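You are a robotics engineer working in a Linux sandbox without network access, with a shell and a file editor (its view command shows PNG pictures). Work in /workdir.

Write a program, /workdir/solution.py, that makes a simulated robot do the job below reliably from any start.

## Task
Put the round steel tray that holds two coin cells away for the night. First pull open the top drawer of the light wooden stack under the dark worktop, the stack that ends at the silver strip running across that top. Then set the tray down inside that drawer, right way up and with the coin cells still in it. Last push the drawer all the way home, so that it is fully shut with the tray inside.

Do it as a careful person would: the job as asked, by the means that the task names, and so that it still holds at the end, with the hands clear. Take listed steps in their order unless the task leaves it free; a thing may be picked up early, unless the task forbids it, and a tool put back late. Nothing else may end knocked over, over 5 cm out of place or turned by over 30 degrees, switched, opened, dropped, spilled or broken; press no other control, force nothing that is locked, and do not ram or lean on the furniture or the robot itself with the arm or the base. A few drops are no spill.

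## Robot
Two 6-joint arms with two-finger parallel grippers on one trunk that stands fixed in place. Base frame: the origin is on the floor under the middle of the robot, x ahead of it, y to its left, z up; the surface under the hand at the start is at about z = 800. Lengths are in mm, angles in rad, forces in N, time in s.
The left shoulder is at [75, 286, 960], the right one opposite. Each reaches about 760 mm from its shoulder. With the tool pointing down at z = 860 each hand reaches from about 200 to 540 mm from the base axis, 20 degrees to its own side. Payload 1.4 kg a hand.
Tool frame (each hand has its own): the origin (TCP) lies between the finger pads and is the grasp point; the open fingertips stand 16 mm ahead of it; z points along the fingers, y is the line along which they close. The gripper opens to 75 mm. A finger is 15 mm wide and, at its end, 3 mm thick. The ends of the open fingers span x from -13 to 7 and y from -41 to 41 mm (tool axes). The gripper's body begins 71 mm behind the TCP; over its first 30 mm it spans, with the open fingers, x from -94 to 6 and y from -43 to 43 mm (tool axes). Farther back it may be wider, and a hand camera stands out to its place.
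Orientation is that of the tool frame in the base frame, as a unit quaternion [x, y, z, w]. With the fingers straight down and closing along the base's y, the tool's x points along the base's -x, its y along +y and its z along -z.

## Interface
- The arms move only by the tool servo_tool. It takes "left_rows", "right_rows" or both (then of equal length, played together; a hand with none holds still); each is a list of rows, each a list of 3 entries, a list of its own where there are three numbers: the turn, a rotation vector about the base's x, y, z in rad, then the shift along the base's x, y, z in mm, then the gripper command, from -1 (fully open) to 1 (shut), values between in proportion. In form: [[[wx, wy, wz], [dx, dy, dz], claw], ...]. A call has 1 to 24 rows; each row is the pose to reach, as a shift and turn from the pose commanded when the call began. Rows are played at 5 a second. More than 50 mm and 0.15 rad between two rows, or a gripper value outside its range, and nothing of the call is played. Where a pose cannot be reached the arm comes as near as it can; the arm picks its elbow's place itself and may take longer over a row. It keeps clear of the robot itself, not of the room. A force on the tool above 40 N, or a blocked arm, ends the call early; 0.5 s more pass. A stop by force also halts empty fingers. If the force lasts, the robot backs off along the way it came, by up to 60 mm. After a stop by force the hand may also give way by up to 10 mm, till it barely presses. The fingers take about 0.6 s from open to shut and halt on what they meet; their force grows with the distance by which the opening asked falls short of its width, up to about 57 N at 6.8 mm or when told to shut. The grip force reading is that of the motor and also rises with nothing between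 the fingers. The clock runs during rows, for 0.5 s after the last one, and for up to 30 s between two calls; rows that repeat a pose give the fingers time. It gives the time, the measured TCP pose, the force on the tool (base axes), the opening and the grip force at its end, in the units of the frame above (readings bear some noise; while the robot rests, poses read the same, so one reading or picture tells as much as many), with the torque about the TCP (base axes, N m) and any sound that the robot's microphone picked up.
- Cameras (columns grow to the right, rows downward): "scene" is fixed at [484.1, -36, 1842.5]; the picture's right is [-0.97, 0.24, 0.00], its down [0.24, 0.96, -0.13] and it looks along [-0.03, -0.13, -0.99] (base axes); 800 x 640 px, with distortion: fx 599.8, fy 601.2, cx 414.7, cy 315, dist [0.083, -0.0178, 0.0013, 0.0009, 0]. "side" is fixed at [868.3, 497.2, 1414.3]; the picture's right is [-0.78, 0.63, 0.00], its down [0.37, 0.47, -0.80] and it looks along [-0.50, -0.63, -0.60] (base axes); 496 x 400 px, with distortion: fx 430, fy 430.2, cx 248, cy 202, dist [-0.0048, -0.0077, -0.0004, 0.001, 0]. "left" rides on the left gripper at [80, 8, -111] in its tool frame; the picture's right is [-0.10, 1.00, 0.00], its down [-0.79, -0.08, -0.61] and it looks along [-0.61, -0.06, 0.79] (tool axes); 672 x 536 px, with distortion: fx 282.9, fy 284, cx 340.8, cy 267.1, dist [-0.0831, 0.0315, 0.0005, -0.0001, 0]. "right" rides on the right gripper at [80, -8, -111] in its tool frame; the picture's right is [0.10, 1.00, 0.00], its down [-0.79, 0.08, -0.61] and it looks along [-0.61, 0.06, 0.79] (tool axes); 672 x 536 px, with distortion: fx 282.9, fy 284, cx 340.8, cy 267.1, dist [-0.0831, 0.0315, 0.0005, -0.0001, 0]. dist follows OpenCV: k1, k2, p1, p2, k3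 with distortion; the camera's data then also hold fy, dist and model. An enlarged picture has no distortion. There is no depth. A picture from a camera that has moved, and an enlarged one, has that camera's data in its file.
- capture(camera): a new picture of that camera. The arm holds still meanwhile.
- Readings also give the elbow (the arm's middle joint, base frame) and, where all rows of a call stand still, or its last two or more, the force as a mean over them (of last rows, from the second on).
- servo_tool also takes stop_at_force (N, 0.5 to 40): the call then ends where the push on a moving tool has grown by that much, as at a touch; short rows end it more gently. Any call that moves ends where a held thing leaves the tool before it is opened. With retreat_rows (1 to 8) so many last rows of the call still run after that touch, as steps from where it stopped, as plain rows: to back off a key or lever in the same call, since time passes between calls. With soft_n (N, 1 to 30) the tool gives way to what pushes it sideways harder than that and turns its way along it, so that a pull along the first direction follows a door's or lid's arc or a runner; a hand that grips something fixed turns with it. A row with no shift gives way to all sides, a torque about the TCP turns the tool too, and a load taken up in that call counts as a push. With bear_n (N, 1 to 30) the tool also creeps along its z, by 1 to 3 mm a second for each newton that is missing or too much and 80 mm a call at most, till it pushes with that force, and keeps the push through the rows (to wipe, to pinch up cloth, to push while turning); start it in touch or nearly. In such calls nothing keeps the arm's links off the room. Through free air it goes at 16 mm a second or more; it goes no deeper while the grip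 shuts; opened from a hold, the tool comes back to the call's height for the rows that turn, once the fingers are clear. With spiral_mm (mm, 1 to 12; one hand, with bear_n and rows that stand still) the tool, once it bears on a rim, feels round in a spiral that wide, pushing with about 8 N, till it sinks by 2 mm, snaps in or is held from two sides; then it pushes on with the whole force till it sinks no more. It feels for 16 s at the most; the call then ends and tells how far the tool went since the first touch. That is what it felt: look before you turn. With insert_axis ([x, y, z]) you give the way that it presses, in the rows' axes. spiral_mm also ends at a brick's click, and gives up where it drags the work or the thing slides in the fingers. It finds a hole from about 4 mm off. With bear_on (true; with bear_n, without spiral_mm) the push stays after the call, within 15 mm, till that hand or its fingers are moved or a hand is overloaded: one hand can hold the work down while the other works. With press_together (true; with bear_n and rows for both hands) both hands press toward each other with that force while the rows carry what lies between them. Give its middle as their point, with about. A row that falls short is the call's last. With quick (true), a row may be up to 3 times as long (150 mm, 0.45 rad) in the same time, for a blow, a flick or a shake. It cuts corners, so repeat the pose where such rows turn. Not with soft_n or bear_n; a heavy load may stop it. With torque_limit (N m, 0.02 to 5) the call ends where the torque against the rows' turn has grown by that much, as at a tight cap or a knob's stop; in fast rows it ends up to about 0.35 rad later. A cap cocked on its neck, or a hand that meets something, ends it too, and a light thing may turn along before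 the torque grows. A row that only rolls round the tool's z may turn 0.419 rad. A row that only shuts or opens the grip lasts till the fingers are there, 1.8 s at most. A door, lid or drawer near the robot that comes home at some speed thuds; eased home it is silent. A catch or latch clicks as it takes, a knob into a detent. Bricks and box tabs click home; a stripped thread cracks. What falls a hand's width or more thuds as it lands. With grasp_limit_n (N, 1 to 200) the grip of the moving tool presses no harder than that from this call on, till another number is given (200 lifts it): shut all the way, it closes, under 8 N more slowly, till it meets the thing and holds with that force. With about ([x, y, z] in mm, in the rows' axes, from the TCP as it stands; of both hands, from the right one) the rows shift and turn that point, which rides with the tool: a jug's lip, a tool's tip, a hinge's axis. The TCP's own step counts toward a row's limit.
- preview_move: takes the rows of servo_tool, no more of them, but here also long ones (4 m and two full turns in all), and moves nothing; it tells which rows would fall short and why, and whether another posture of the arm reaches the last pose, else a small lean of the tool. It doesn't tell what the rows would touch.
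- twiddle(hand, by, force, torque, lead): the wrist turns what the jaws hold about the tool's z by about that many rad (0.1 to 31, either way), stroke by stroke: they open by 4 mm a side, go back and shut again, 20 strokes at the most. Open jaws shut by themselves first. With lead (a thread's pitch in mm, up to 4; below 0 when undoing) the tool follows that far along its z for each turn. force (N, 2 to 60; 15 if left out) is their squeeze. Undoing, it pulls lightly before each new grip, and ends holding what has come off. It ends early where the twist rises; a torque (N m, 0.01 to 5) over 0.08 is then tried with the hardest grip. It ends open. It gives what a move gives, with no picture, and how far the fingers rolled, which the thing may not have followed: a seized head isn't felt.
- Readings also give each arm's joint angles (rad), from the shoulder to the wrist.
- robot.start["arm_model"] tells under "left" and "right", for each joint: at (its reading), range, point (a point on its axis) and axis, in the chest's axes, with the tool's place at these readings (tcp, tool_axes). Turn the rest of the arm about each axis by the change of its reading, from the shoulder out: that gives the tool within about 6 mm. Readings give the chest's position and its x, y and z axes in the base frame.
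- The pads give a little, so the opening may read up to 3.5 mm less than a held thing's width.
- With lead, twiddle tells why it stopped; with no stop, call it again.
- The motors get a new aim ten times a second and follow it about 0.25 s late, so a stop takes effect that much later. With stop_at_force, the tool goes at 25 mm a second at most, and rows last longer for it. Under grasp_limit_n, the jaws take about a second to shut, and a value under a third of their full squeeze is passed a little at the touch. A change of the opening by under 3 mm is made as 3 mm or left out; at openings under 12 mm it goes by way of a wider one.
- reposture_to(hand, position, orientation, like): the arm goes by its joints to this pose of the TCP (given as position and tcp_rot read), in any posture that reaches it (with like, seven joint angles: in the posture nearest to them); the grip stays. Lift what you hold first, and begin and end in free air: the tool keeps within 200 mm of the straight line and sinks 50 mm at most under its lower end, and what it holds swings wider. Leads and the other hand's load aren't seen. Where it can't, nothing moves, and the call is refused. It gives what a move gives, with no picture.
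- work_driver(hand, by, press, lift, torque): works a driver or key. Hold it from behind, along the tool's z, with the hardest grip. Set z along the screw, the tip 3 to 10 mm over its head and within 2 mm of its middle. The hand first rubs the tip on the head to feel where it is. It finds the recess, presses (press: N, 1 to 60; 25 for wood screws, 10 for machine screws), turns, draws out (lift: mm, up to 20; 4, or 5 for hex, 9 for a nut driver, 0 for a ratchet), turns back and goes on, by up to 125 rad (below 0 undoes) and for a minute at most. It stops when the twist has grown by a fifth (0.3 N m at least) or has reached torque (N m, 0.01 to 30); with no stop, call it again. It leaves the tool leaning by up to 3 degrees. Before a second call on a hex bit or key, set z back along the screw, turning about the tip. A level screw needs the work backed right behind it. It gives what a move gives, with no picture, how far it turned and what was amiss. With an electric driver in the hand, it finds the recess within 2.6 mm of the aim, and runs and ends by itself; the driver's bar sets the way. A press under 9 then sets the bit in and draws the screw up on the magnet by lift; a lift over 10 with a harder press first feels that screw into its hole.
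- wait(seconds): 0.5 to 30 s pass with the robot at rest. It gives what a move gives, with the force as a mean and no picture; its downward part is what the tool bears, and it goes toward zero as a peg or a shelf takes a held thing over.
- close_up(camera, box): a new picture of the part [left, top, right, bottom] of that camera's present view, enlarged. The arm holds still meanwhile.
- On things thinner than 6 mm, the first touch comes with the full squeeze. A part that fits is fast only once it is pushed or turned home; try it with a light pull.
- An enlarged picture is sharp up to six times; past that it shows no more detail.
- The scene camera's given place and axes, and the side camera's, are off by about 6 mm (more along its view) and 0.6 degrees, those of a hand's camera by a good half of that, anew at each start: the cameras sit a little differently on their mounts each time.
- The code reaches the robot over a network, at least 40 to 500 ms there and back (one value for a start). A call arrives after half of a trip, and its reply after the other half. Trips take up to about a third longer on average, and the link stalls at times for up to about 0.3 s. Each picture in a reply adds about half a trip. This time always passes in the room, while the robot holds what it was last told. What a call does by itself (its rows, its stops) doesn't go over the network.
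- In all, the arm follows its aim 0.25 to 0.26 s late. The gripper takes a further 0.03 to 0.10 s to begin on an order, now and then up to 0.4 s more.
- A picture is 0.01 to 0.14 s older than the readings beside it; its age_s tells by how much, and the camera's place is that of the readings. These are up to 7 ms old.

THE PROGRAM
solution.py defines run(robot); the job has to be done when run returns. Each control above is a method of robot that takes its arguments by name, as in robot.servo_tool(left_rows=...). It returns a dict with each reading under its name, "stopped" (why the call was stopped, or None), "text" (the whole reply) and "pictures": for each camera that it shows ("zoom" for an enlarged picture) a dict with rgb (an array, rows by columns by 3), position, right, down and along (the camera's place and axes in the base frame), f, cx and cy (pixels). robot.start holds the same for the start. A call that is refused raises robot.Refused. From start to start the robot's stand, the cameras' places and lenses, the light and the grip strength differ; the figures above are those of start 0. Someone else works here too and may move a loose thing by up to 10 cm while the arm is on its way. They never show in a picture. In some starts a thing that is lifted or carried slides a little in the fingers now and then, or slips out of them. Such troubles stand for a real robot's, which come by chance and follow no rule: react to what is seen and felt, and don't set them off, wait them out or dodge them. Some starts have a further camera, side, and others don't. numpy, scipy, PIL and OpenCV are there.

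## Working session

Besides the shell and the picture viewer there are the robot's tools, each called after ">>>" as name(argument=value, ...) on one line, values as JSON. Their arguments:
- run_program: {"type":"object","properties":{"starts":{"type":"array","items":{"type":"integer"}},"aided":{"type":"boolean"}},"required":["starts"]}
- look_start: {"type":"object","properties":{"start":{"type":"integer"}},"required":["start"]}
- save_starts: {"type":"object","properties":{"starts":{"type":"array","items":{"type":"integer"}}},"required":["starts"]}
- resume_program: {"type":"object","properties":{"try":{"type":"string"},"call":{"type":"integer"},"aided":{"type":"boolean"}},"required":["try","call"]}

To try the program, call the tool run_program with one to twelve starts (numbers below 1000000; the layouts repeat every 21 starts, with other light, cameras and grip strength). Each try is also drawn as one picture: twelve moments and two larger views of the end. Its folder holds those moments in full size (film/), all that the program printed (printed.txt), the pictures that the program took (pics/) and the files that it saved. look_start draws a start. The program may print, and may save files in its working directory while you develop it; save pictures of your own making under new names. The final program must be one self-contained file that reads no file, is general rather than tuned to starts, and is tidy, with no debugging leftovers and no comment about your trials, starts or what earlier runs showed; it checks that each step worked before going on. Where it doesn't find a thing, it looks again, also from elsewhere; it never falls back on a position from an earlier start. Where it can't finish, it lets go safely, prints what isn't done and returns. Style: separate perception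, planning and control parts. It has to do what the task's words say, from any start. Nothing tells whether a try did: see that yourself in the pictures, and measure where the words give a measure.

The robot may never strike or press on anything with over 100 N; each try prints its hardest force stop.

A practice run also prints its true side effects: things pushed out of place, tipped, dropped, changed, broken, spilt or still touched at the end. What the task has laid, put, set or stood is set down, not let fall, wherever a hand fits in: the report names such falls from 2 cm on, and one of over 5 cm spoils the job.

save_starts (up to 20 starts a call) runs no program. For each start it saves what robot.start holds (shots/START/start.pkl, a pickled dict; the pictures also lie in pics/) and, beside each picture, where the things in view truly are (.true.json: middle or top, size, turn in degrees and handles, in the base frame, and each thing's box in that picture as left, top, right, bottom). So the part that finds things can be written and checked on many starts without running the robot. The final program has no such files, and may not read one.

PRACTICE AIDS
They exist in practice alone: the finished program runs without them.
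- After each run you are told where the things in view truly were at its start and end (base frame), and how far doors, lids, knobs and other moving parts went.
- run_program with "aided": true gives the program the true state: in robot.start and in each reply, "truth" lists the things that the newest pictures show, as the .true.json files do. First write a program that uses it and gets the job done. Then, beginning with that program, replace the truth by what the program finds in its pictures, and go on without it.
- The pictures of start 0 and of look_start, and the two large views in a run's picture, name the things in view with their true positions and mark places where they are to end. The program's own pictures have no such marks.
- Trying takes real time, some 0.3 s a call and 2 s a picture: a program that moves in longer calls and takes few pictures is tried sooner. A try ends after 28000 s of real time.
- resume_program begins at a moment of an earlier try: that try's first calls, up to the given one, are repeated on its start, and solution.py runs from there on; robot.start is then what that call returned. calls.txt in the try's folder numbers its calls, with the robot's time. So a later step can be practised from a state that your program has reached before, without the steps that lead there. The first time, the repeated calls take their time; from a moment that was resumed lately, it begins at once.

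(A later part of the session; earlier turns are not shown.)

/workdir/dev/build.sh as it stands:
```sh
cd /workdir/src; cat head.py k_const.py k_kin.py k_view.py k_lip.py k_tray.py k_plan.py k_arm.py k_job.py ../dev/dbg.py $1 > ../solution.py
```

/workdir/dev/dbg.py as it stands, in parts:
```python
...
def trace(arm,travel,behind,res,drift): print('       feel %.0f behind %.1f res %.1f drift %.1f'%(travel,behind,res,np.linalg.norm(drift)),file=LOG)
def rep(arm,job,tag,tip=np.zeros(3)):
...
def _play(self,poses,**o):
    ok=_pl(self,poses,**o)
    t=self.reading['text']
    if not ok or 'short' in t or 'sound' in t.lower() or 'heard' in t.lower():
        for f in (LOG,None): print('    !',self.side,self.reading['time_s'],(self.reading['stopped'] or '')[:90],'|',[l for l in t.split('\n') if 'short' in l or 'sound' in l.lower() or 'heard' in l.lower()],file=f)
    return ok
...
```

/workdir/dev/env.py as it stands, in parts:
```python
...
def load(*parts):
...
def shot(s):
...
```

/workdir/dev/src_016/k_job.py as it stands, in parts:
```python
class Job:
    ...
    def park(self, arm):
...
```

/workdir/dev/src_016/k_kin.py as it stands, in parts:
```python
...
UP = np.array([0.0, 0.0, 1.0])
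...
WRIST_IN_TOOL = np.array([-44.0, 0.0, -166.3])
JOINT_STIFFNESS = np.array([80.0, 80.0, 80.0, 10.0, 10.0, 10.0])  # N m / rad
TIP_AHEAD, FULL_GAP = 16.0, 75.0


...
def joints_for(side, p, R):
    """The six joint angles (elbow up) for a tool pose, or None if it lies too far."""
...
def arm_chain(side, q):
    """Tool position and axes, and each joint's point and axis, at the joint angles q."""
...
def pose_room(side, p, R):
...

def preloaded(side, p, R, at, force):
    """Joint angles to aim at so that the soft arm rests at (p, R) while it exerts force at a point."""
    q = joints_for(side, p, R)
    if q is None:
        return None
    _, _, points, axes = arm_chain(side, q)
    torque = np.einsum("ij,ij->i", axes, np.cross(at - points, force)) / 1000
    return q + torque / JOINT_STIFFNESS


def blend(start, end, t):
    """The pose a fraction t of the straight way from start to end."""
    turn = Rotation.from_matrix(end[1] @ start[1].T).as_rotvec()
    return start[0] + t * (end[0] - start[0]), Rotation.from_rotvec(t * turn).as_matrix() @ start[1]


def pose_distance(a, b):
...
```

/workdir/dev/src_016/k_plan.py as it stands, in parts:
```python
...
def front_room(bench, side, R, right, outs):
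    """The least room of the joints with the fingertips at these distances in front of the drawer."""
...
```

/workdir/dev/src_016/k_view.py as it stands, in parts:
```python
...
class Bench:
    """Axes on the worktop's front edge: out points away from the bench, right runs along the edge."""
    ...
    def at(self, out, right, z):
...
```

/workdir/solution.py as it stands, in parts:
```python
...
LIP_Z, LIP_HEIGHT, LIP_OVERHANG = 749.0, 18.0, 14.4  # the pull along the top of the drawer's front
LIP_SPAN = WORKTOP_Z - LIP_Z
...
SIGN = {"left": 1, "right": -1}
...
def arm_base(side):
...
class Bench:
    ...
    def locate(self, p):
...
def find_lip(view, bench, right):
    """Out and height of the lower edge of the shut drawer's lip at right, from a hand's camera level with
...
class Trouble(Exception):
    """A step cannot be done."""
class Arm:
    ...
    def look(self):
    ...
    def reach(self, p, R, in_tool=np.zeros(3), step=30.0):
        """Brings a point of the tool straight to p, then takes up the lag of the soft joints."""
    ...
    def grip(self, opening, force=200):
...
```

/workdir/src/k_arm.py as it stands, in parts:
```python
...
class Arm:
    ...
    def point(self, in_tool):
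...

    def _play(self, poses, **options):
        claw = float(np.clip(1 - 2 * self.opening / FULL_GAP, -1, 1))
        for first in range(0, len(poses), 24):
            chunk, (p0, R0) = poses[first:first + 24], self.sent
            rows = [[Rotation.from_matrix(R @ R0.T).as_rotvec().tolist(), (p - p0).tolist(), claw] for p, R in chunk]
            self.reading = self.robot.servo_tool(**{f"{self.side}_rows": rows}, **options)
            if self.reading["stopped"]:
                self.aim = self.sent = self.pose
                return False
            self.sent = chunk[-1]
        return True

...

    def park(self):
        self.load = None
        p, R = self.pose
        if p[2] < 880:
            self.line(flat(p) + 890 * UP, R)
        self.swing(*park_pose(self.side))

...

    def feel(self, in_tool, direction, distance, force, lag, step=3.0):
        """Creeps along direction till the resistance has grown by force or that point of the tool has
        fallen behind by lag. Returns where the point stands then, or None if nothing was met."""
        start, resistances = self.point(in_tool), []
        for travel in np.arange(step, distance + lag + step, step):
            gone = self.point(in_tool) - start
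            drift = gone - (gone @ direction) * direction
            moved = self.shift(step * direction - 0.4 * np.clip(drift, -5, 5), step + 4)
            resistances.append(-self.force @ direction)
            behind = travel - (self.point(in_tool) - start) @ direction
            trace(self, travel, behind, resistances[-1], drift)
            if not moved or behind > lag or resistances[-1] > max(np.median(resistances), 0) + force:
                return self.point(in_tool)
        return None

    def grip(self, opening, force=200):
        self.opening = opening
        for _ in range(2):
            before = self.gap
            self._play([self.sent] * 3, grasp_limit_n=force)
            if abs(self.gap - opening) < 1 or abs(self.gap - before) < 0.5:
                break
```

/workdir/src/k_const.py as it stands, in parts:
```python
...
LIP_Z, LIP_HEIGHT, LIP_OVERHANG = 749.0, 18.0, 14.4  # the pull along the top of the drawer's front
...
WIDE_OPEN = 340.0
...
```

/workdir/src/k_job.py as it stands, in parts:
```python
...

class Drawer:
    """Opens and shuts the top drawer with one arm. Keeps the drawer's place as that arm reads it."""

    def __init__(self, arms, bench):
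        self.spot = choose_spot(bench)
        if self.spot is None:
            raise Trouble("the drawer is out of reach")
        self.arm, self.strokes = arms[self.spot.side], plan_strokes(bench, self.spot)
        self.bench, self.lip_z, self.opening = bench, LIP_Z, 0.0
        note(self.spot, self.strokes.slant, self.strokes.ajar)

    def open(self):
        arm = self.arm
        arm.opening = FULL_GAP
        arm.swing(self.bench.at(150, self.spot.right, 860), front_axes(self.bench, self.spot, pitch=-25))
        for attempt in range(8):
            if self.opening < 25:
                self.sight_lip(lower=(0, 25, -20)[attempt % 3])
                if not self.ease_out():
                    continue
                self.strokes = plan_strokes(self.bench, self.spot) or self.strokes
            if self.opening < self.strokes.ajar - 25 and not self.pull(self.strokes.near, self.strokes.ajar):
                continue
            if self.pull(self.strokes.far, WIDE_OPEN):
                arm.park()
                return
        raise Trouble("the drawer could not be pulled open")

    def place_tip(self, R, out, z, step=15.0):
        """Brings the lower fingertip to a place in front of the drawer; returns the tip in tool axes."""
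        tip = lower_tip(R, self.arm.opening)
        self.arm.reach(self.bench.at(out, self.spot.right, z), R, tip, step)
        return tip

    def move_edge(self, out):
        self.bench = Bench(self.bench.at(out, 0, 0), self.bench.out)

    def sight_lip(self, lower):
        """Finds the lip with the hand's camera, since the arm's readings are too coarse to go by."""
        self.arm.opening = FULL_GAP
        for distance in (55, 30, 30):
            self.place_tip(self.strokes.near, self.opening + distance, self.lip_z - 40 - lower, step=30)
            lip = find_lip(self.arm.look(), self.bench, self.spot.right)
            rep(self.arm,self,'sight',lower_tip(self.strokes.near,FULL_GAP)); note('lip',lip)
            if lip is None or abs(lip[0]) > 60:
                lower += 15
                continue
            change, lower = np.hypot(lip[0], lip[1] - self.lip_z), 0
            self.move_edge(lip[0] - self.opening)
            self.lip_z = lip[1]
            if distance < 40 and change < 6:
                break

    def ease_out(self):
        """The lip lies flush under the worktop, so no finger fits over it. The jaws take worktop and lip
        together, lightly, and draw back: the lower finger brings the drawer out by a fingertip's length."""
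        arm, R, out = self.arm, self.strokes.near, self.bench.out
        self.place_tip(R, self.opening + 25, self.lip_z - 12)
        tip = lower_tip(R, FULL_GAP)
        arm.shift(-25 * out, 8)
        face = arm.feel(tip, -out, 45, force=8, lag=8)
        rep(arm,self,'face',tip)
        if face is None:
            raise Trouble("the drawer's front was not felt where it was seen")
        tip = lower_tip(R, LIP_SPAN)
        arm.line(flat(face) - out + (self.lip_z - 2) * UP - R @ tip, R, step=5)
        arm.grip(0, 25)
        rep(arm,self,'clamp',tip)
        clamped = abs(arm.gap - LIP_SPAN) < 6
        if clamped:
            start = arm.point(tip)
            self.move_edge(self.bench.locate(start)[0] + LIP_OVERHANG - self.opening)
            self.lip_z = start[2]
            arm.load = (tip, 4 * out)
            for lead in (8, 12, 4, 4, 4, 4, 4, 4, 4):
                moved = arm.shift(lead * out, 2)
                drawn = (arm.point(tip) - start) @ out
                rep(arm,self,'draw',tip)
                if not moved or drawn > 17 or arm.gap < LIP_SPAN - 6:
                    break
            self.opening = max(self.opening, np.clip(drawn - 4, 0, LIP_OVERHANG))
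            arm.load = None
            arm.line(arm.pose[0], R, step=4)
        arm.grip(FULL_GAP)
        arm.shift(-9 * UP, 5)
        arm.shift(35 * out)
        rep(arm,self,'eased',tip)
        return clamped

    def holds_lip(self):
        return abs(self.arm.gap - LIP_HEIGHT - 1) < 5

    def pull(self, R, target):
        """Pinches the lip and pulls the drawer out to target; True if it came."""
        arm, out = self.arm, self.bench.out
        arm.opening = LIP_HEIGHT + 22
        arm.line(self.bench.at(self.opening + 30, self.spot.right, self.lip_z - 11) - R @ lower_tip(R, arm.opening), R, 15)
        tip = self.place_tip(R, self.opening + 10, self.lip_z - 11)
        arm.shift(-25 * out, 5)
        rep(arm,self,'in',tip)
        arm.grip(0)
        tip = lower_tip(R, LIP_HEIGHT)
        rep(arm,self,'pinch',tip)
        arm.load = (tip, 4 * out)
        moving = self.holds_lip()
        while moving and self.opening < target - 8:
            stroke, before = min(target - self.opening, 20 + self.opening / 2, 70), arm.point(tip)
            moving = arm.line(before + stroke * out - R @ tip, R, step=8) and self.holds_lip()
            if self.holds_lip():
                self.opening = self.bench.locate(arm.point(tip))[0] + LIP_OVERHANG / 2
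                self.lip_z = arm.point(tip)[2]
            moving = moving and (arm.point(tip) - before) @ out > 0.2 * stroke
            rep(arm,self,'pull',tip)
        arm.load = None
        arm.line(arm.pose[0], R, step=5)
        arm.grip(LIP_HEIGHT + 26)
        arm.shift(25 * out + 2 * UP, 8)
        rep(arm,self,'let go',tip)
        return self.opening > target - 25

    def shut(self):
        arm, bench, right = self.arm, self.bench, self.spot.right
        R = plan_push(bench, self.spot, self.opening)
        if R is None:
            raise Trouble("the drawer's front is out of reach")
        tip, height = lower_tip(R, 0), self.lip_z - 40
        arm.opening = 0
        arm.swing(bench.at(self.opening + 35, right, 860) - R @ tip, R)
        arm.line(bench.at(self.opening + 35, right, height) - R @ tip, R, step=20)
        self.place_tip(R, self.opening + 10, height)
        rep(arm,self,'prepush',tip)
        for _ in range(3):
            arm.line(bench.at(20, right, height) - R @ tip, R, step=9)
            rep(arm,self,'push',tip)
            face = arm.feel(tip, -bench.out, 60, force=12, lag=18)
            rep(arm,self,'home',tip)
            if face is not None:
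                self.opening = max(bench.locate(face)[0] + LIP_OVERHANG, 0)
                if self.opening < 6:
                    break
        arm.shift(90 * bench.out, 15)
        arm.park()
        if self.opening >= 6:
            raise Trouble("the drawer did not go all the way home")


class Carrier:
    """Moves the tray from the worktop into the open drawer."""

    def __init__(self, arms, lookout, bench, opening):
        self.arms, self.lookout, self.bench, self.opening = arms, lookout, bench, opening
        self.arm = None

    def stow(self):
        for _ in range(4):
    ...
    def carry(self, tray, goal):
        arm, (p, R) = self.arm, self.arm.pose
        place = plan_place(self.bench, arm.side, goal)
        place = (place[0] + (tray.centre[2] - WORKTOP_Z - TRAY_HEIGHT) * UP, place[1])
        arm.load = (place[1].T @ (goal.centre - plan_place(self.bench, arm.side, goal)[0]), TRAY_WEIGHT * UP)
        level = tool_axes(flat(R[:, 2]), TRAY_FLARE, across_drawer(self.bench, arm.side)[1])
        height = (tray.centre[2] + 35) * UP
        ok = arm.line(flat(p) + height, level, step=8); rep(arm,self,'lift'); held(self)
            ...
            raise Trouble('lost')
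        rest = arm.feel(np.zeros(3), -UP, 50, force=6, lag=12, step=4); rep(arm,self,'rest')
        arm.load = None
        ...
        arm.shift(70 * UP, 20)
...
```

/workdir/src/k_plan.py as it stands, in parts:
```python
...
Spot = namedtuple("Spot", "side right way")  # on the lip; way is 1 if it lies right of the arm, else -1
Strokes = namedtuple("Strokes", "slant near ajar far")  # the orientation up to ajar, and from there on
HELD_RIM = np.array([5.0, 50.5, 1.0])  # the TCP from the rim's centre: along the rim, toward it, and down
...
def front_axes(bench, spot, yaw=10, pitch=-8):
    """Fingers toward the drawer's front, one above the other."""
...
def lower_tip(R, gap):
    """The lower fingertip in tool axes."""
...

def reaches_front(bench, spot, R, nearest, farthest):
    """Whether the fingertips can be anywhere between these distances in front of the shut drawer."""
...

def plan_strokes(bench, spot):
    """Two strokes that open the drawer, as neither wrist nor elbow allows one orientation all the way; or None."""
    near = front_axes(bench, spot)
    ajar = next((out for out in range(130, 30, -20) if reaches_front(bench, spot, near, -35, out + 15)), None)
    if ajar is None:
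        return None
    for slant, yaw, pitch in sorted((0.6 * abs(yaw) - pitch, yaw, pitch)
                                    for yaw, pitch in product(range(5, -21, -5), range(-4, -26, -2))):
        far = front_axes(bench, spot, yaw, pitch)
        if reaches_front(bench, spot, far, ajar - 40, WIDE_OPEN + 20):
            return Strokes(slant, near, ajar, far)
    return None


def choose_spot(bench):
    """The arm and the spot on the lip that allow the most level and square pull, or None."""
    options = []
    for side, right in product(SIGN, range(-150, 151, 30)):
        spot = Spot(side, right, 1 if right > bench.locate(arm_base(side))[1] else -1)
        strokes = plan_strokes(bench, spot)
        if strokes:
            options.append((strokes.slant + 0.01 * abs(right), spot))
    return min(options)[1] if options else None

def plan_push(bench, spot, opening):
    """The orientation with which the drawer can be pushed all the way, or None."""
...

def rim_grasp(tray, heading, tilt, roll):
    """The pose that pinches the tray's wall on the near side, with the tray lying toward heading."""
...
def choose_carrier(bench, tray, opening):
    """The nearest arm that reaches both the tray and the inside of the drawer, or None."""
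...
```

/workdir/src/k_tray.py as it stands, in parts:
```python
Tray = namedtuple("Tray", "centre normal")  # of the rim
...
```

```bash
cd /workdir; cp -r src dev/src_021; python3 - <<'EOF'
s=open('src/k_kin.py').read()
s=s.replace("""JOINT_STIFFNESS = np.array([80.0, 80.0, 80.0, 10.0, 10.0, 10.0])  # N m / rad
""","""JOINT_STIFFNESS = np.array([80.0, 80.0, 80.0, 10.0, 10.0, 10.0])  # N m / rad
JOINT_FRICTION = np.array([1.6, 11.0, 4.0, 8.0, 1.6, 1.6]) / 1000  # rad by which a moving joint trails
""")
a=s.index("def preloaded"); b=s.index("def blend")
s=s[:a]+'''def command_for(side, before, pose, load):
    """The pose to command so that the soft arm, coming from before, rests at pose.
    load is None, or a point in tool axes and the force that the tool exerts there."""
    q_before, q = joints_for(side, *before), joints_for(side, *pose)
    if q_before is None or q is None:
        return pose
    lead = JOINT_FRICTION * np.clip((q - q_before) / 0.001, -1, 1)
    if load is not None:
        _, _, points, axes = arm_chain(side, q)
        torques = np.einsum("ij,ij->i", axes, np.cross(pose[0] + pose[1] @ load[0] - points, load[1])) / 1000
        lead += torques / JOINT_STIFFNESS
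    return arm_chain(side, q + lead)[:2]


'''+s[b:]
s=s.rstrip('\n')+'''


def steps_between(start, end, longest, widest):
    """Even steps from start to end, none longer (mm) or turning more (rad) than given."""
    distance, angle = pose_distance(start, end)
    count = max(1, int(np.ceil(max(distance / longest, angle / widest))))
    return [blend(start, end, (i + 1) / count) for i in range(count)]


'''
open('src/k_kin.py','w').write(s)

s=open('src/k_arm.py').read()
a=s.index("    def _play"); b=s.index("    def park")
s=s[:a]+'''    def _play(self, commands, **options):
        claw = float(np.clip(1 - 2 * self.opening / FULL_GAP, -1, 1))
        commands = [step for pair in zip([self.sent] + commands, commands) for step in steps_between(*pair, 48, 0.145)]
        for first in range(0, len(commands), 24):
            chunk, (p0, R0) = commands[first:first + 24], self.sent
            rows = [[Rotation.from_matrix(R @ R0.T).as_rotvec().tolist(), (p - p0).tolist(), claw] for p, R in chunk]
            self.reading = self.robot.servo_tool(**{f"{self.side}_rows": rows}, **options)
            if self.reading["stopped"] or "out of reach" in self.reading["text"]:
                self.aim = self.sent = self.pose
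                return False
            self.sent = chunk[-1]
        return True

    def _follow(self, poses):
        pairs, self.aim = zip([self.aim] + poses, poses), poses[-1]
        return self._play([command_for(self.side, before, pose, self.load) for before, pose in pairs])

    def line(self, p, R=None, step=30.0):
        """Straight to a pose at step mm a row; False if the robot stopped on the way."""
        return self._follow(steps_between(self.aim, (p, self.aim[1] if R is None else R), step, min(0.12, step / 150)))

    def shift(self, by, step=10.0):
        return self.line(self.aim[0] + by, step=step)

    def swing(self, p, R):
        """Through free air to a pose, evenly in the joints; False if the robot stopped on the way."""
        start, end = joints_for(self.side, *self.aim), joints_for(self.side, p, R)
        if start is None or end is None:
            return self.line(p, R)
        poses = [self.aim]
        fine = [arm_chain(self.side, start + t * (end - start))[:2] for t in np.linspace(0, 1, 120)]
        for pose, following in zip(fine, fine[1:] + [(p, R)]):
            distance, angle = pose_distance(poses[-1], following)
            if distance > 40 or angle > 0.13:
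                poses.append(pose)
        return self._follow(poses[1:] + [(p, R)])

'''+s[b:]
a=s.index("    def feel"); b=s.index("    def grip")
s=s[:a]+'''    def feel(self, in_tool, direction, distance, lag, step=3.0):
        """Creeps along direction till that point of the tool is held back by lag.
        Returns where the point stands then, or None if nothing was met."""
        start = self.point(in_tool)
        for travel in np.arange(step, distance + lag + step, step):
            gone = self.point(in_tool) - start
            drift = gone - (gone @ direction) * direction
            moved = self.shift(step * direction - 0.4 * np.clip(drift, -4, 4))
            behind = travel - (self.point(in_tool) - start) @ direction
            trace(self, travel, behind, -self.force @ direction, drift)
            if not moved or behind > lag or -self.force @ direction > 25:
                return self.point(in_tool)
        return None

    def relax(self, R, by=np.zeros(3)):
        """Stops pressing on what the tool touches."""
        self.load = None
        return self.line(self.pose[0] + by, R, step=5)

'''+s[b:]
open('src/k_arm.py','w').write(s)

s=open('src/k_plan.py').read()
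a=s.index("def reaches_front"); b=s.index("def plan_strokes")
s=s[:a]+'''def front_room(bench, spot, R, nearest, farthest, z=LIP_Z):
    """The least joint room with the fingertips between these distances in front of the shut drawer."""
    places = [bench.at(out, spot.right, z) - R @ lower_tip(R, LIP_HEIGHT) for out in np.linspace(nearest, farthest, 7)]
    if any((p + R @ WRIST_IN_TOOL)[0] < 220 for p in places):  # too near the trunk
        return -1.0
    return min(pose_room(spot.side, p, R) for p in places)


'''+s[b:]
s=s.replace("if reaches_front(bench, spot, near, -35, out + 15))","if front_room(bench, spot, near, -35, out + 15) > 0.05)")
s=s.replace("if reaches_front(bench, spot, far, ajar - 40, WIDE_OPEN + 20):","if front_room(bench, spot, far, ajar - 40, WIDE_OPEN + 20) > 0.05:")
a=s.index("def plan_push"); b=s.index("def rim_grasp")
s=s[:a]+'''def plan_push(bench, spot, opening, z):
    """The most level orientation that leaves the joints room to push the drawer all the way at the height z."""
    choices = [front_axes(bench, spot, yaw, pitch) for pitch, yaw in product(range(-12, -40, -3), (5, -5, -15))]
    return max(choices, key=lambda R: min(front_room(bench, spot, R, -25, opening + 35, z), 0.15))


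'''+s[b:]
open('src/k_plan.py','w').write(s)
EOF
cat > dev/t_plan.py <<'EOF'
import sys,time; sys.path.insert(0,'/workdir/dev')
from env import *
DBG=[]
def note(*a): print(*a)
exec(load('head','k_const','k_kin','k_view','k_tray','k_plan'))
np.set_printoptions(precision=2,suppress=True)
for s in (0,1,2):
    st,H,out,dish=shot(s)
    for d in (-35,-18,0,18,35):
        b=Bench(H+(2+d)*out,out); t=time.time()
        spot=choose_spot(b); t=time.time()-t
        if spot is None: print(s,d,None); continue
        P=[]
        for z in (685,710,735):
            R=plan_push(b,spot,345,z); P.append((round(np.degrees(np.arcsin(R[2,2]))),round(np.degrees(np.arctan2(R[:,2]@b.right,-R[:,2]@b.out))),round(float(front_room(b,spot,R,-25,380,z)),2)))
        side=choose_carrier(b,Tray(dish+15*UP,UP),340)
        print(s,d,spot,[(lambda k: k and (k.slant,k.ajar))(plan_strokes(Bench(b.at(e,0,0),out),spot)) for e in (0,-25,25)],'push',P,'%.2fs'%t,side)
q=np.array([.3,.8,1.5,-1,.9,.5]); print(joints_for('left',*arm_chain('left',q)[:2])-q,joints_for('right',*arm_chain('right',q)[:2])-q)
EOF
python3 dev/t_plan.py
```

```text
0 -35 Spot(side='left', right=-90, way=-1) [(21.0, 130), None, (21.0, 110)] push [(-21, -5, -0.3), (-27, -5, -0.06), (-27, -5, 0.04)] 0.23s right
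0 -18 Spot(side='left', right=-150, way=-1) [(15.0, 130), None, (15.0, 110)] push [(-12, -5, -1.0), (-18, -5, -0.04), (-21, -5, 0.11)] 0.24s right
0 0 Spot(side='left', right=-150, way=-1) [(15.0, 130), None, (15.0, 90)] push [(-24, -5, 0.11), (-24, -5, 0.2), (-24, -5, 0.26)] 0.23s right
0 18 Spot(side='left', right=-150, way=-1) [(15.0, 110), (15.0, 130), (15.0, 90)] push [(-27, -5, 0.24), (-18, 5, 0.22), (-15, 5, 0.19)] 0.22s right
0 35 Spot(side='left', right=-150, way=-1) [(15.0, 90), (15.0, 110), (15.0, 70)] push [(-18, 5, 0.23), (-15, 5, 0.15), (-12, 15, 0.17)] 0.15s right
1 -35 Spot(side='right', right=120, way=1) [(8.0, 130), None, (8.0, 130)] push [(-12, 5, -1.0), (-18, 5, -0.06), (-15, 5, 0.12)] 0.19s left
1 -18 Spot(side='right', right=150, way=1) [(6.0, 130), None, (6.0, 130)] push [(-12, 5, -1.0), (-18, 5, -0.12), (-15, 5, 0.08)] 0.15s left
1 0 Spot(side='right', right=150, way=1) [(6.0, 130), None, (6.0, 130)] push [(-21, 5, 0.04), (-12, 5, 0.17), (-12, 5, 0.23)] 0.10s left
1 18 Spot(side='right', right=150, way=1) [(6.0, 130), (6.0, 130), (6.0, 130)] push [(-12, 5, 0.16), (-12, 5, 0.19), (-12, 5, 0.22)] 0.08s left
1 35 Spot(side='right', right=150, way=1) [(6.0, 130), (6.0, 130), (6.0, 130)] push [(-12, 5, 0.16), (-12, 5, 0.19), (-12, 5, 0.21)] 0.06s left
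2 -35 Spot(side='left', right=-150, way=-1) [(15.0, 110), (15.0, 130), (15.0, 90)] push [(-27, -5, 0.24), (-18, 5, 0.17), (-15, 5, 0.19)] 0.22s right
2 -18 Spot(side='left', right=-150, way=-1) [(15.0, 90), (15.0, 110), (15.0, 70)] push [(-18, 5, 0.23), (-15, 5, 0.15), (-15, 5, 0.2)] 0.14s right
2 0 Spot(side='left', right=-150, way=-1) [(15.0, 70), (15.0, 90), (15.0, 50)] push [(-18, 5, 0.22), (-12, 15, 0.18), (-12, 15, 0.18)] 0.11s right
2 18 Spot(side='left', right=-150, way=-1) [(15.0, 50), (15.0, 90), None] push [(-12, 15, 0.19), (-12, 15, 0.19), (-12, 15, 0.19)] 0.08s right
2 35 None
[ 0.  0.  0. -0.  0.  0.] [ 0.  0.  0. -0.  0.  0.]
```

```bash
cd /workdir; python3 - <<'EOF'
s=open('src/k_plan.py').read()
s=s.replace('''Strokes = namedtuple("Strokes", "slant near ajar far")  # the orientation up to ajar, and from there on''','''Strokes = namedtuple("Strokes", "merit near ajar far")  # the orientation up to ajar, and from there on''')
a=s.index("def plan_strokes"); b=s.index("def plan_push")
s=s[:a]+'''def plan_strokes(bench, spot):
    """Two strokes that open the drawer, as neither wrist nor elbow allows one orientation all the way.
    Their merit is the joints' room, up to what is enough, and then how level and square they are."""
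    near, enough = front_axes(bench, spot), 0.05
    near_room, ajar = max((min(front_room(bench, spot, near, -35, out + 15), enough), out) for out in range(50, 131, 20))
    options = []
    for yaw, pitch in product(range(5, -21, -5), range(-4, -26, -2)):
        far = front_axes(bench, spot, yaw, pitch)
        room = min(front_room(bench, spot, far, ajar - 40, WIDE_OPEN + 20), enough)
        options.append(Strokes(min(room, near_room) + room + (pitch - 0.6 * abs(yaw)) / 1000, near, ajar, far))
    return max(options, key=lambda strokes: strokes.merit)


def choose_spot(bench):
    """The arm and the spot on the lip that allow the best pull, or None if the drawer is out of reach."""
    spots = [Spot(side, right, 1 if right > bench.locate(arm_base(side))[1] else -1)
             for side, right in product(SIGN, range(-150, 151, 30))]
    merit, spot = max((plan_strokes(bench, spot).merit, spot) for spot in spots)
    return spot if merit > -0.3 else None


'''+s[b:]
open('src/k_plan.py','w').write(s)

s=open('src/k_job.py').read()
a=s.index("class Drawer"); b=s.index("class Carrier")
s=s[:a]+'''class Drawer:
    """Opens and shuts the top drawer with one arm. Keeps the drawer's place as that arm reads it."""

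    def __init__(self, arms, bench):
        self.spot = choose_spot(bench)
        if self.spot is None:
            raise Trouble("the drawer is out of reach")
        self.arm, self.strokes = arms[self.spot.side], plan_strokes(bench, self.spot)
        self.bench, self.lip_z, self.opening = bench, LIP_Z, 0.0
        note(self.spot, self.strokes.merit, self.strokes.ajar)

    def open(self):
        arm = self.arm
        arm.opening = FULL_GAP
        arm.swing(self.bench.at(150, self.spot.right, 860), front_axes(self.bench, self.spot, pitch=-25))
        for trim in (0, 0, -6, 6, -12, 12, 0, 0):
            if self.opening < 25:
                self.sight_lip()
                if not self.ease_out(trim):
                    continue
                self.strokes = plan_strokes(self.bench, self.spot)
            if self.opening < self.strokes.ajar - 25 and not self.pull(self.strokes.near, self.strokes.ajar):
                continue
            if self.pull(self.strokes.far, WIDE_OPEN):
                arm.park()
                return
        raise Trouble("the drawer could not be pulled open")

    def place_tip(self, R, out, z, step=15.0):
        """Brings the lower fingertip to a place in front of the drawer; returns the tip in tool axes."""
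        tip = lower_tip(R, self.arm.opening)
        self.arm.reach(self.bench.at(out, self.spot.right, z), R, tip, step)
        return tip

    def move_edge(self, out):
        self.bench = Bench(self.bench.at(out, 0, 0), self.bench.out)

    def sight_lip(self):
        """Finds the lip with the hand's camera, since the arm's readings are too coarse to go by."""
        self.arm.opening, distance = FULL_GAP, 60
        rises = [-20, 20, -35, 35]
        for _ in range(6):
            self.place_tip(self.strokes.near, self.opening + distance, self.lip_z - 35, step=25)
            lip = find_lip(self.arm.look(), self.bench, self.spot.right)
            rep(self.arm,self,'sight',lower_tip(self.strokes.near,FULL_GAP)); note('lip',lip)
            if lip is not None and abs(lip[0]) < 50:
                settled = distance < 40 and np.hypot(lip[0], lip[1] - self.lip_z) < 7
                self.move_edge(lip[0])
                self.lip_z, distance = lip[1], 35
                if settled:
                    return
            elif rises:
                self.lip_z = LIP_Z + rises.pop(0)
        if distance > 40:
            raise Trouble("the drawer's lip was not seen")

    def ease_out(self, trim):
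        """The lip lies flush under the worktop, so no finger fits over it. The jaws take worktop and lip
        together, lightly, and draw back: the lower finger brings the drawer out by a fingertip's length."""
        arm, R, out = self.arm, self.strokes.near, self.bench.out
        tip = self.place_tip(R, self.opening + 22, self.lip_z - 12 + trim)
        rep(arm,self,'before',tip)
        if arm.feel(tip, -out, self.opening + 65, lag=5, step=4) is None:
            raise Trouble("the drawer's front was not felt where it was seen")
        rep(arm,self,'face',tip)
        self.opening = 0.0
        arm.relax(R)
        arm.grip(0, 25)
        tip = lower_tip(R, LIP_SPAN)
        rep(arm,self,'clamp',tip)
        if abs(arm.gap - LIP_SPAN) < 6:
            start = arm.point(tip)
            self.move_edge(self.bench.locate(start)[0] + LIP_OVERHANG)
            self.lip_z = start[2]
            for lead in (14, 6, 4, 3, 3, 3, 3, 3, 3):
                moved = arm.shift(lead * out, 2)
                drawn = (arm.point(tip) - start) @ out
                rep(arm,self,'draw',tip)
                if not moved or drawn > 14 or arm.gap < LIP_SPAN - 6:
                    break
            self.opening = float(np.clip(drawn - 4, 0, LIP_OVERHANG))
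            arm.relax(R)
        arm.grip(FULL_GAP)
        arm.shift(35 * out)
        rep(arm,self,'eased',tip)
        return self.opening > 4

    def holds_lip(self):
        return abs(self.arm.gap - LIP_HEIGHT - 1) < 5

    def pinch(self, R):
        """Shuts the fingers on the lip, as deep as the worktop's edge or the drawer's front allows."""
        arm, out = self.arm, self.bench.out
        arm.opening = LIP_HEIGHT + 22
        height = self.lip_z - 11
        arm.line(self.bench.at(self.opening + 30, self.spot.right, height) - R @ lower_tip(R, arm.opening), R, 15)
        tip = self.place_tip(R, self.opening + 12, height)
        rep(arm,self,'before',tip)
        arm.feel(tip, -out, 22, lag=4, step=3 if self.opening < 25 else 6)
        rep(arm,self,'in',tip)
        arm.relax(R)
        arm.grip(0)
        rep(arm,self,'pinch',lower_tip(R, LIP_HEIGHT))
        return self.holds_lip()

    def pull(self, R, target):
        """Pinches the lip and pulls the drawer out to target; True if it came."""
        arm, out, tip = self.arm, self.bench.out, lower_tip(R, LIP_HEIGHT)
        moving = self.pinch(R)
        if not moving:
            self.opening = max(self.opening - 15, 0.0)
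        arm.load = (tip, 4 * out)
        while moving and self.opening < target - 8:
            stroke, before = min(target - self.opening, 20 + self.opening / 2, 70), arm.point(tip)
            moving = arm.line(before + stroke * out - R @ tip, R, step=8) and self.holds_lip()
            if self.holds_lip():
                self.opening = self.bench.locate(arm.point(tip))[0] + LIP_OVERHANG / 2
                self.lip_z = arm.point(tip)[2]
            moving = moving and (arm.point(tip) - before) @ out > 0.2 * stroke
            rep(arm,self,'pull',tip)
        arm.relax(R)
        arm.grip(LIP_HEIGHT + 26)
        arm.shift(25 * out, 8)
        rep(arm,self,'let go',tip)
        return self.opening > target - 25

    def shut(self):
        """Pushes the drawer's front with the shut fingers, the last stretch slowly, up to its stop."""
        arm, bench, right, height = self.arm, self.bench, self.spot.right, self.lip_z - 32
        R = plan_push(bench, self.spot, self.opening, height)
        tip = lower_tip(R, 0)
        arm.opening = 0
        arm.swing(bench.at(self.opening + 35, right, 860) - R @ tip, R)
        arm.line(bench.at(self.opening + 35, right, height) - R @ tip, R, step=20)
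        self.place_tip(R, self.opening + 10, height)
        rep(arm,self,'prepush',tip)
        arm.load = (tip, -5 * bench.out)
        for _ in range(3):
            arm.line(bench.at(20, right, height) - R @ tip, R, step=9)
            rep(arm,self,'push',tip)
            face = arm.feel(tip, -bench.out, 65, lag=7, step=4)
            rep(arm,self,'home',tip)
            if face is not None:
                self.opening = max(bench.locate(face)[0] + LIP_OVERHANG, 0.0)
                if self.opening < 12:
                    break
        arm.relax(R)
        arm.shift(90 * bench.out, 15)
        arm.park()
        if self.opening >= 12:
            raise Trouble("the drawer did not go all the way home")


'''+s[b:]
s=s.replace("rest = arm.feel(np.zeros(3), -UP, 50, force=6, lag=12, step=4)","rest = arm.feel(np.zeros(3), -UP, 50, lag=6, step=4)")
s=s.replace("""        arm.load = None
        arm.line(arm.pose[0] - 4 * UP, step=4); rep(arm,self,'unload')""","""        arm.relax(place[1], -2 * UP); rep(arm,self,'unload')""")
open('src/k_job.py','w').write(s)
s=open('dev/dbg.py').read()
s=s.replace("if 'short' in l or","if 'out of reach' in l or").replace("or 'short' in t or","or 'out of reach' in t or")
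open('dev/dbg.py','w').write(s)
EOF
sed -i 's/(k.slant,k.ajar)/(round(float(k.merit),3),k.ajar)/' dev/t_plan.py; python3 dev/t_plan.py | cut -c1-120,185-; sh dev/build.sh; python3 -c "import ast;ast.parse(open('solution.py').read())"
```

```text
0 -35 Spot(side='left', right=-90, way=-1) [(0.079, 130), (-0.971, 130), (0.079, 110)] push [(-21, -5, -0.3), (-27, -5, 
0 -18 Spot(side='left', right=-150, way=-1) [(0.085, 130), (-0.965, 130), (0.085, 110)] push [(-12, -5, -1.0), (-18, -5,
0 0 Spot(side='left', right=-150, way=-1) [(0.085, 130), (0.057, 130), (0.085, 90)] push [(-24, -5, 0.11), (-24, -5, 0.2
0 18 Spot(side='left', right=-150, way=-1) [(0.085, 110), (0.085, 130), (0.085, 90)] push [(-27, -5, 0.24), (-18, 5, 0.2
0 35 Spot(side='left', right=-150, way=-1) [(0.085, 90), (0.085, 110), (0.085, 70)] push [(-18, 5, 0.23), (-15, 5, 0.15)
1 -35 Spot(side='right', right=120, way=1) [(0.092, 130), (-0.958, 130), (0.092, 130)] push [(-12, 5, -1.0), (-18, 5, -0
1 -18 Spot(side='right', right=150, way=1) [(0.094, 130), (-0.956, 130), (0.094, 130)] push [(-12, 5, -1.0), (-18, 5, -0
1 0 Spot(side='right', right=150, way=1) [(0.094, 130), (0.075, 130), (0.094, 130)] push [(-21, 5, 0.04), (-12, 5, 0.17)
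1 18 Spot(side='right', right=150, way=1) [(0.094, 130), (0.094, 130), (0.094, 130)] push [(-12, 5, 0.16), (-12, 5, 0.19
1 35 Spot(side='right', right=150, way=1) [(0.094, 130), (0.094, 130), (0.094, 130)] push [(-12, 5, 0.16), (-12, 5, 0.19
2 -35 Spot(side='left', right=-150, way=-1) [(0.085, 110), (0.085, 130), (0.085, 90)] push [(-27, -5, 0.24), (-18, 5, 0.
2 -18 Spot(side='left', right=-150, way=-1) [(0.085, 90), (0.085, 110), (0.085, 70)] push [(-18, 5, 0.23), (-15, 5, 0.15
2 0 Spot(side='left', right=-150, way=-1) [(0.085, 70), (0.085, 90), (0.085, 50)] push [(-18, 5, 0.22), (-12, 15, 0.18),
2 18 Spot(side='left', right=-150, way=-1) [(0.085, 50), (0.085, 90), (0.06, 50)] push [(-12, 15, 0.19), (-12, 15, 0.19)
2 35 Spot(side='left', right=-150, way=-1) [(0.084, 50), (0.085, 70), (0.008, 50)] push [(-12, 15, 0.19), (-12, 15, 0.19
[ 0.  0.  0. -0.  0.  0.] [ 0.  0.  0. -0.  0.  0.]
```

>>> run_program(starts=[0,1,2,12,13,21], aided=true)

```text
start 0: the program ran to its end; ended at 181 s after 128 calls; force stops 1, the hardest at 40 N; side effects: none; picture: runs/023_start0/film.png
truly, at the start (base frame, mm): left top drawer middle [687.0, -260.0, 635.0], slid to 0.0 (shut 0.0, open 360.0); steel parts dish middle [707.0, -212.0, 815.0], turned -135.0 degrees; cooling fan middle [370.0, -826.0, 814.0], turned to -0.0 degrees (shut 0.0, open 360.0); usb board middle [516.0, -762.0, 803.0], turned 84.0 degrees
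truly, at the end (base frame, mm): left top drawer middle [687.0, -260.0, 635.0], slid to -0.0 (shut 0.0, open 360.0); steel parts dish middle [691.0, -274.0, 605.0], turned -93.0 degrees; cooling fan middle [370.0, -826.0, 814.0], turned to -0.0 degrees (shut 0.0, open 360.0)
truly, parts that move: left top drawer slides from 0 (shut) to 360 (open) mm: 0 at the start, 0 to 340.9 on the way, -0 at the end; cooling fan turns from 0 (shut) to 360 (open) degrees: -0 at the start, -0 to -0 on the way, -0 at the end; far left top drawer slides from 0 (shut) to 360 (open) mm: 0 at the start, 0 to 0 on the way, 0 at the end; left second drawer slides from 0 (shut) to 360 (open) mm: 0 at the start, 0 to 0 on the way, 0 at the end; old laptop lid turns from 0 (shut) to 130 (open) degrees: -0 at the start, -0 to -0 on the way, -0 at the end
    ! left 89.1  | ["left hand out of reach, approached as far as the arm can: row 1 (row 1: the arm can't take that pose from this posture; short by 0.0 mm and 0.052 rad)"]
    ! left 169.6  | ['heard: thud']
    ! left 171.6 stopped in row 1 (left hand): the force on the tool passed its limit at 40 N (the readings | []

start 1: the program ran to its end; ended at 383 s after 332 calls; force stops 0; side effects: none; picture: runs/023_start1/film.png
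truly, at the start (base frame, mm): left top drawer middle [720.0, 156.0, 635.0], slid to 0.0 (shut 0.0, open 360.0); steel parts dish middle [672.0, 177.0, 815.0], turned -45.0 degrees; 480 GB drive middle [498.0, 654.0, 805.0], turned -41.0 degrees; 8 GB memory module middle [417.0, 728.0, 803.0], turned -51.0 degrees; far left top drawer middle [390.0, 486.0, 635.0], slid to 0.0 (shut 0.0, open 360.0); antistatic pad middle [523.0, 679.0, 801.0], turned -45.0 degrees; used 120 GB drive middle [587.0, 580.0, 805.0], turned 41.0 degrees; laptop battery pack middle [557.0, 741.0, 811.0], turned -43.0 degrees
truly, at the end (base frame, mm): left top drawer middle [719.0, 156.0, 635.0], slid to 0.9 (shut 0.0, open 360.0); steel parts dish middle [672.0, 177.0, 815.0], turned -45.0 degrees; coin cell middle [682.0, 166.0, 816.0], turned -45.0 degrees; coin cell middle [661.0, 188.0, 816.0], turned -45.0 degrees; 8 GB memory module middle [417.0, 728.0, 803.0], turned -51.0 degrees; 480 GB drive middle [498.0, 654.0, 805.0], turned -41.0 degrees; nylon spudger middle [804.0, 267.0, 802.0], turned -44.0 degrees; far left top drawer middle [390.0, 486.0, 635.0], slid to 0.0 (shut 0.0, open 360.0); antistatic pad middle [523.0, 679.0, 801.0], turned -45.0 degrees; used 120 GB drive middle [587.0, 580.0, 805.0], turned 41.0 degrees; dust brush middle [820.0, 290.0, 808.0], turned -41.0 degrees; left second drawer middle [717.0, 154.0, 408.0], slid to 0.0 (shut 0.0, open 360.0)
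truly, parts that move: left top drawer slides from 0 (shut) to 360 (open) mm: 0 at the start, 0 to 1.7 on the way, 0.9 at the end; far left top drawer slides from 0 (shut) to 360 (open) mm: 0 at the start, 0 to 0 on the way, 0 at the end; left second drawer slides from 0 (shut) to 360 (open) mm: 0 at the start, 0 to 0 on the way, 0 at the end
Not done: the drawer could not be pulled open

start 2: the program ran to its end; ended at 205 s after 129 calls; force stops 0; side effects: none; picture: runs/023_start2/film.png
truly, at the start (base frame, mm): left top drawer middle [651.0, -225.0, 635.0], slid to 0.0 (shut 0.0, open 360.0); steel parts dish middle [672.0, -177.0, 815.0], turned -135.0 degrees; cooling fan middle [335.0, -791.0, 814.0], turned to -0.0 degrees (shut 0.0, open 360.0); usb board middle [480.0, -727.0, 803.0], turned 84.0 degrees; clock battery middle [434.0, -806.0, 819.0], turned -130.0 degrees; clock battery lead middle [425.0, -835.0, 818.0]; opened laptop middle [288.0, -897.0, 814.0], turned -130.0 degrees
truly, at the end (base frame, mm): left top drawer middle [651.0, -225.0, 635.0], slid to -0.0 (shut 0.0, open 360.0); steel parts dish middle [645.0, -228.0, 605.0], turned -99.0 degrees; cooling fan middle [335.0, -791.0, 814.0], turned to -0.0 degrees (shut 0.0, open 360.0); usb board middle [480.0, -727.0, 803.0], turned 84.0 degrees; clock battery middle [434.0, -806.0, 819.0], turned -130.0 degrees; opened laptop middle [288.0, -897.0, 814.0], turned -130.0 degrees
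truly, parts that move: left top drawer slides from 0 (shut) to 360 (open) mm: 0 at the start, 0 to 344 on the way, -0 at the end; cooling fan turns from 0 (shut) to 360 (open) degrees: -0 at the start, -0 to -0 on the way, -0 at the end; far left top drawer slides from 0 (shut) to 360 (open) mm: 0 at the start, 0 to 0 on the way, 0 at the end; left second drawer slides from 0 (shut) to 360 (open) mm: 0 at the start, 0 to 0 on the way, 0 at the end; old laptop lid turns from 0 (shut) to 130 (open) degrees: -0 at the start, -0 to -0 on the way, -0 at the end
    ! left 193.1  | ['heard: thud']

start 12: the program ran to its end; ended at 372 s after 334 calls; force stops 0; side effects: none; picture: runs/023_start12/film.png
truly, at the start (base frame, mm): left top drawer middle [720.0, 156.0, 635.0], slid to 0.0 (shut 0.0, open 360.0); steel parts dish middle [672.0, 177.0, 815.0], turned -45.0 degrees; 480 GB drive middle [499.0, 654.0, 805.0], turned -41.0 degrees; 8 GB memory module middle [417.0, 728.0, 803.0], turned -51.0 degrees; far left top drawer middle [391.0, 485.0, 635.0], slid to 0.0 (shut 0.0, open 360.0); antistatic pad middle [523.0, 679.0, 801.0], turned -45.0 degrees; used 120 GB drive middle [587.0, 580.0, 805.0], turned 41.0 degrees; laptop battery pack middle [557.0, 741.0, 811.0], turned -43.0 degrees
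truly, at the end (base frame, mm): left top drawer middle [719.0, 156.0, 635.0], slid to 0.7 (shut 0.0, open 360.0); steel parts dish middle [672.0, 177.0, 815.0], turned -45.0 degrees; coin cell middle [682.0, 166.0, 816.0], turned -45.0 degrees; coin cell middle [661.0, 187.0, 816.0], turned -45.0 degrees; 8 GB memory module middle [417.0, 728.0, 803.0], turned -51.0 degrees; 480 GB drive middle [499.0, 654.0, 805.0], turned -41.0 degrees; nylon spudger middle [804.0, 266.0, 802.0], turned -44.0 degrees; far left top drawer middle [391.0, 485.0, 635.0], slid to 0.0 (shut 0.0, open 360.0); antistatic pad middle [523.0, 679.0, 801.0], turned -45.0 degrees; used 120 GB drive middle [587.0, 580.0, 805.0], turned 41.0 degrees; dust brush middle [820.0, 290.0, 808.0], turned -41.0 degrees; left second drawer middle [717.0, 154.0, 408.0], slid to 0.0 (shut 0.0, open 360.0)
truly, parts that move: left top drawer slides from 0 (shut) to 360 (open) mm: 0 at the start, 0 to 6.4 on the way, 0.7 at the end; far left top drawer slides from 0 (shut) to 360 (open) mm: 0 at the start, 0 to 0 on the way, 0 at the end; left second drawer slides from 0 (shut) to 360 (open) mm: 0 at the start, 0 to 0 on the way, 0 at the end
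Not done: the drawer could not be pulled open

start 13: the program ran to its end; ended at 183 s after 133 calls; force stops 0; side effects: none; picture: runs/023_start13/film.png
truly, at the start (base frame, mm): left top drawer middle [651.0, -225.0, 635.0], slid to 0.0 (shut 0.0, open 360.0); steel parts dish middle [672.0, -177.0, 815.0], turned -135.0 degrees; coin cell middle [661.0, -187.0, 816.0], turned -135.0 degrees; coin cell middle [682.0, -166.0, 816.0], turned -135.0 degrees
truly, at the end (base frame, mm): left top drawer middle [651.0, -225.0, 635.0], slid to -0.0 (shut 0.0, open 360.0); steel parts dish middle [640.0, -245.0, 605.0], turned -101.0 degrees; usb board middle [480.0, -727.0, 803.0], turned 84.0 degrees
truly, parts that move: left top drawer slides from 0 (shut) to 360 (open) mm: 0 at the start, 0 to 344 on the way, -0 at the end; far left top drawer slides from 0 (shut) to 360 (open) mm: 0 at the start, 0 to 0 on the way, 0 at the end; left second drawer slides from 0 (shut) to 360 (open) mm: 0 at the start, 0 to 0 on the way, 0 at the end
    ! left 42.7  | ["left hand out of reach, approached as far as the arm can: row 1 (row 1: the arm can't take that pose from this posture; short by 0.0 mm and 0.052 rad)"]

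start 21: the program ran to its end; ended at 170 s after 132 calls; force stops 0; side effects: none; picture: runs/023_start21/film.png
truly, at the start (base frame, mm): left top drawer middle [687.0, -260.0, 635.0], slid to 0.0 (shut 0.0, open 360.0); steel parts dish middle [707.0, -212.0, 815.0], turned -135.0 degrees; cooling fan middle [370.0, -826.0, 814.0], turned to -0.0 degrees (shut 0.0, open 360.0)
truly, at the end (base frame, mm): left top drawer middle [687.0, -260.0, 635.0], slid to -0.0 (shut 0.0, open 360.0); steel parts dish middle [708.0, -276.0, 605.0], turned -101.0 degrees; cooling fan middle [370.0, -826.0, 814.0], turned to -0.0 degrees (shut 0.0, open 360.0)
truly, parts that move: left top drawer slides from 0 (shut) to 360 (open) mm: 0 at the start, 0 to 341.8 on the way, -0 at the end; cooling fan turns from 0 (shut) to 360 (open) degrees: -0 at the start, -0 to -0 on the way, -0 at the end; far left top drawer slides from 0 (shut) to 360 (open) mm: 0 at the start, 0 to 0 on the way, 0 at the end; left second drawer slides from 0 (shut) to 360 (open) mm: 0 at the start, 0 to 0 on the way, 0 at the end; old laptop lid turns from 0 (shut) to 130 (open) degrees: -0 at the start, -0 to -0 on the way, -0 at the end
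    ! left 80.1  | ["left hand out of reach, approached as far as the arm can: row 1 (row 1: the arm can't take that pose from this posture; short by 0.0 mm and 0.07 rad)"]
    ! left 157.3  | ['heard: thud']
```

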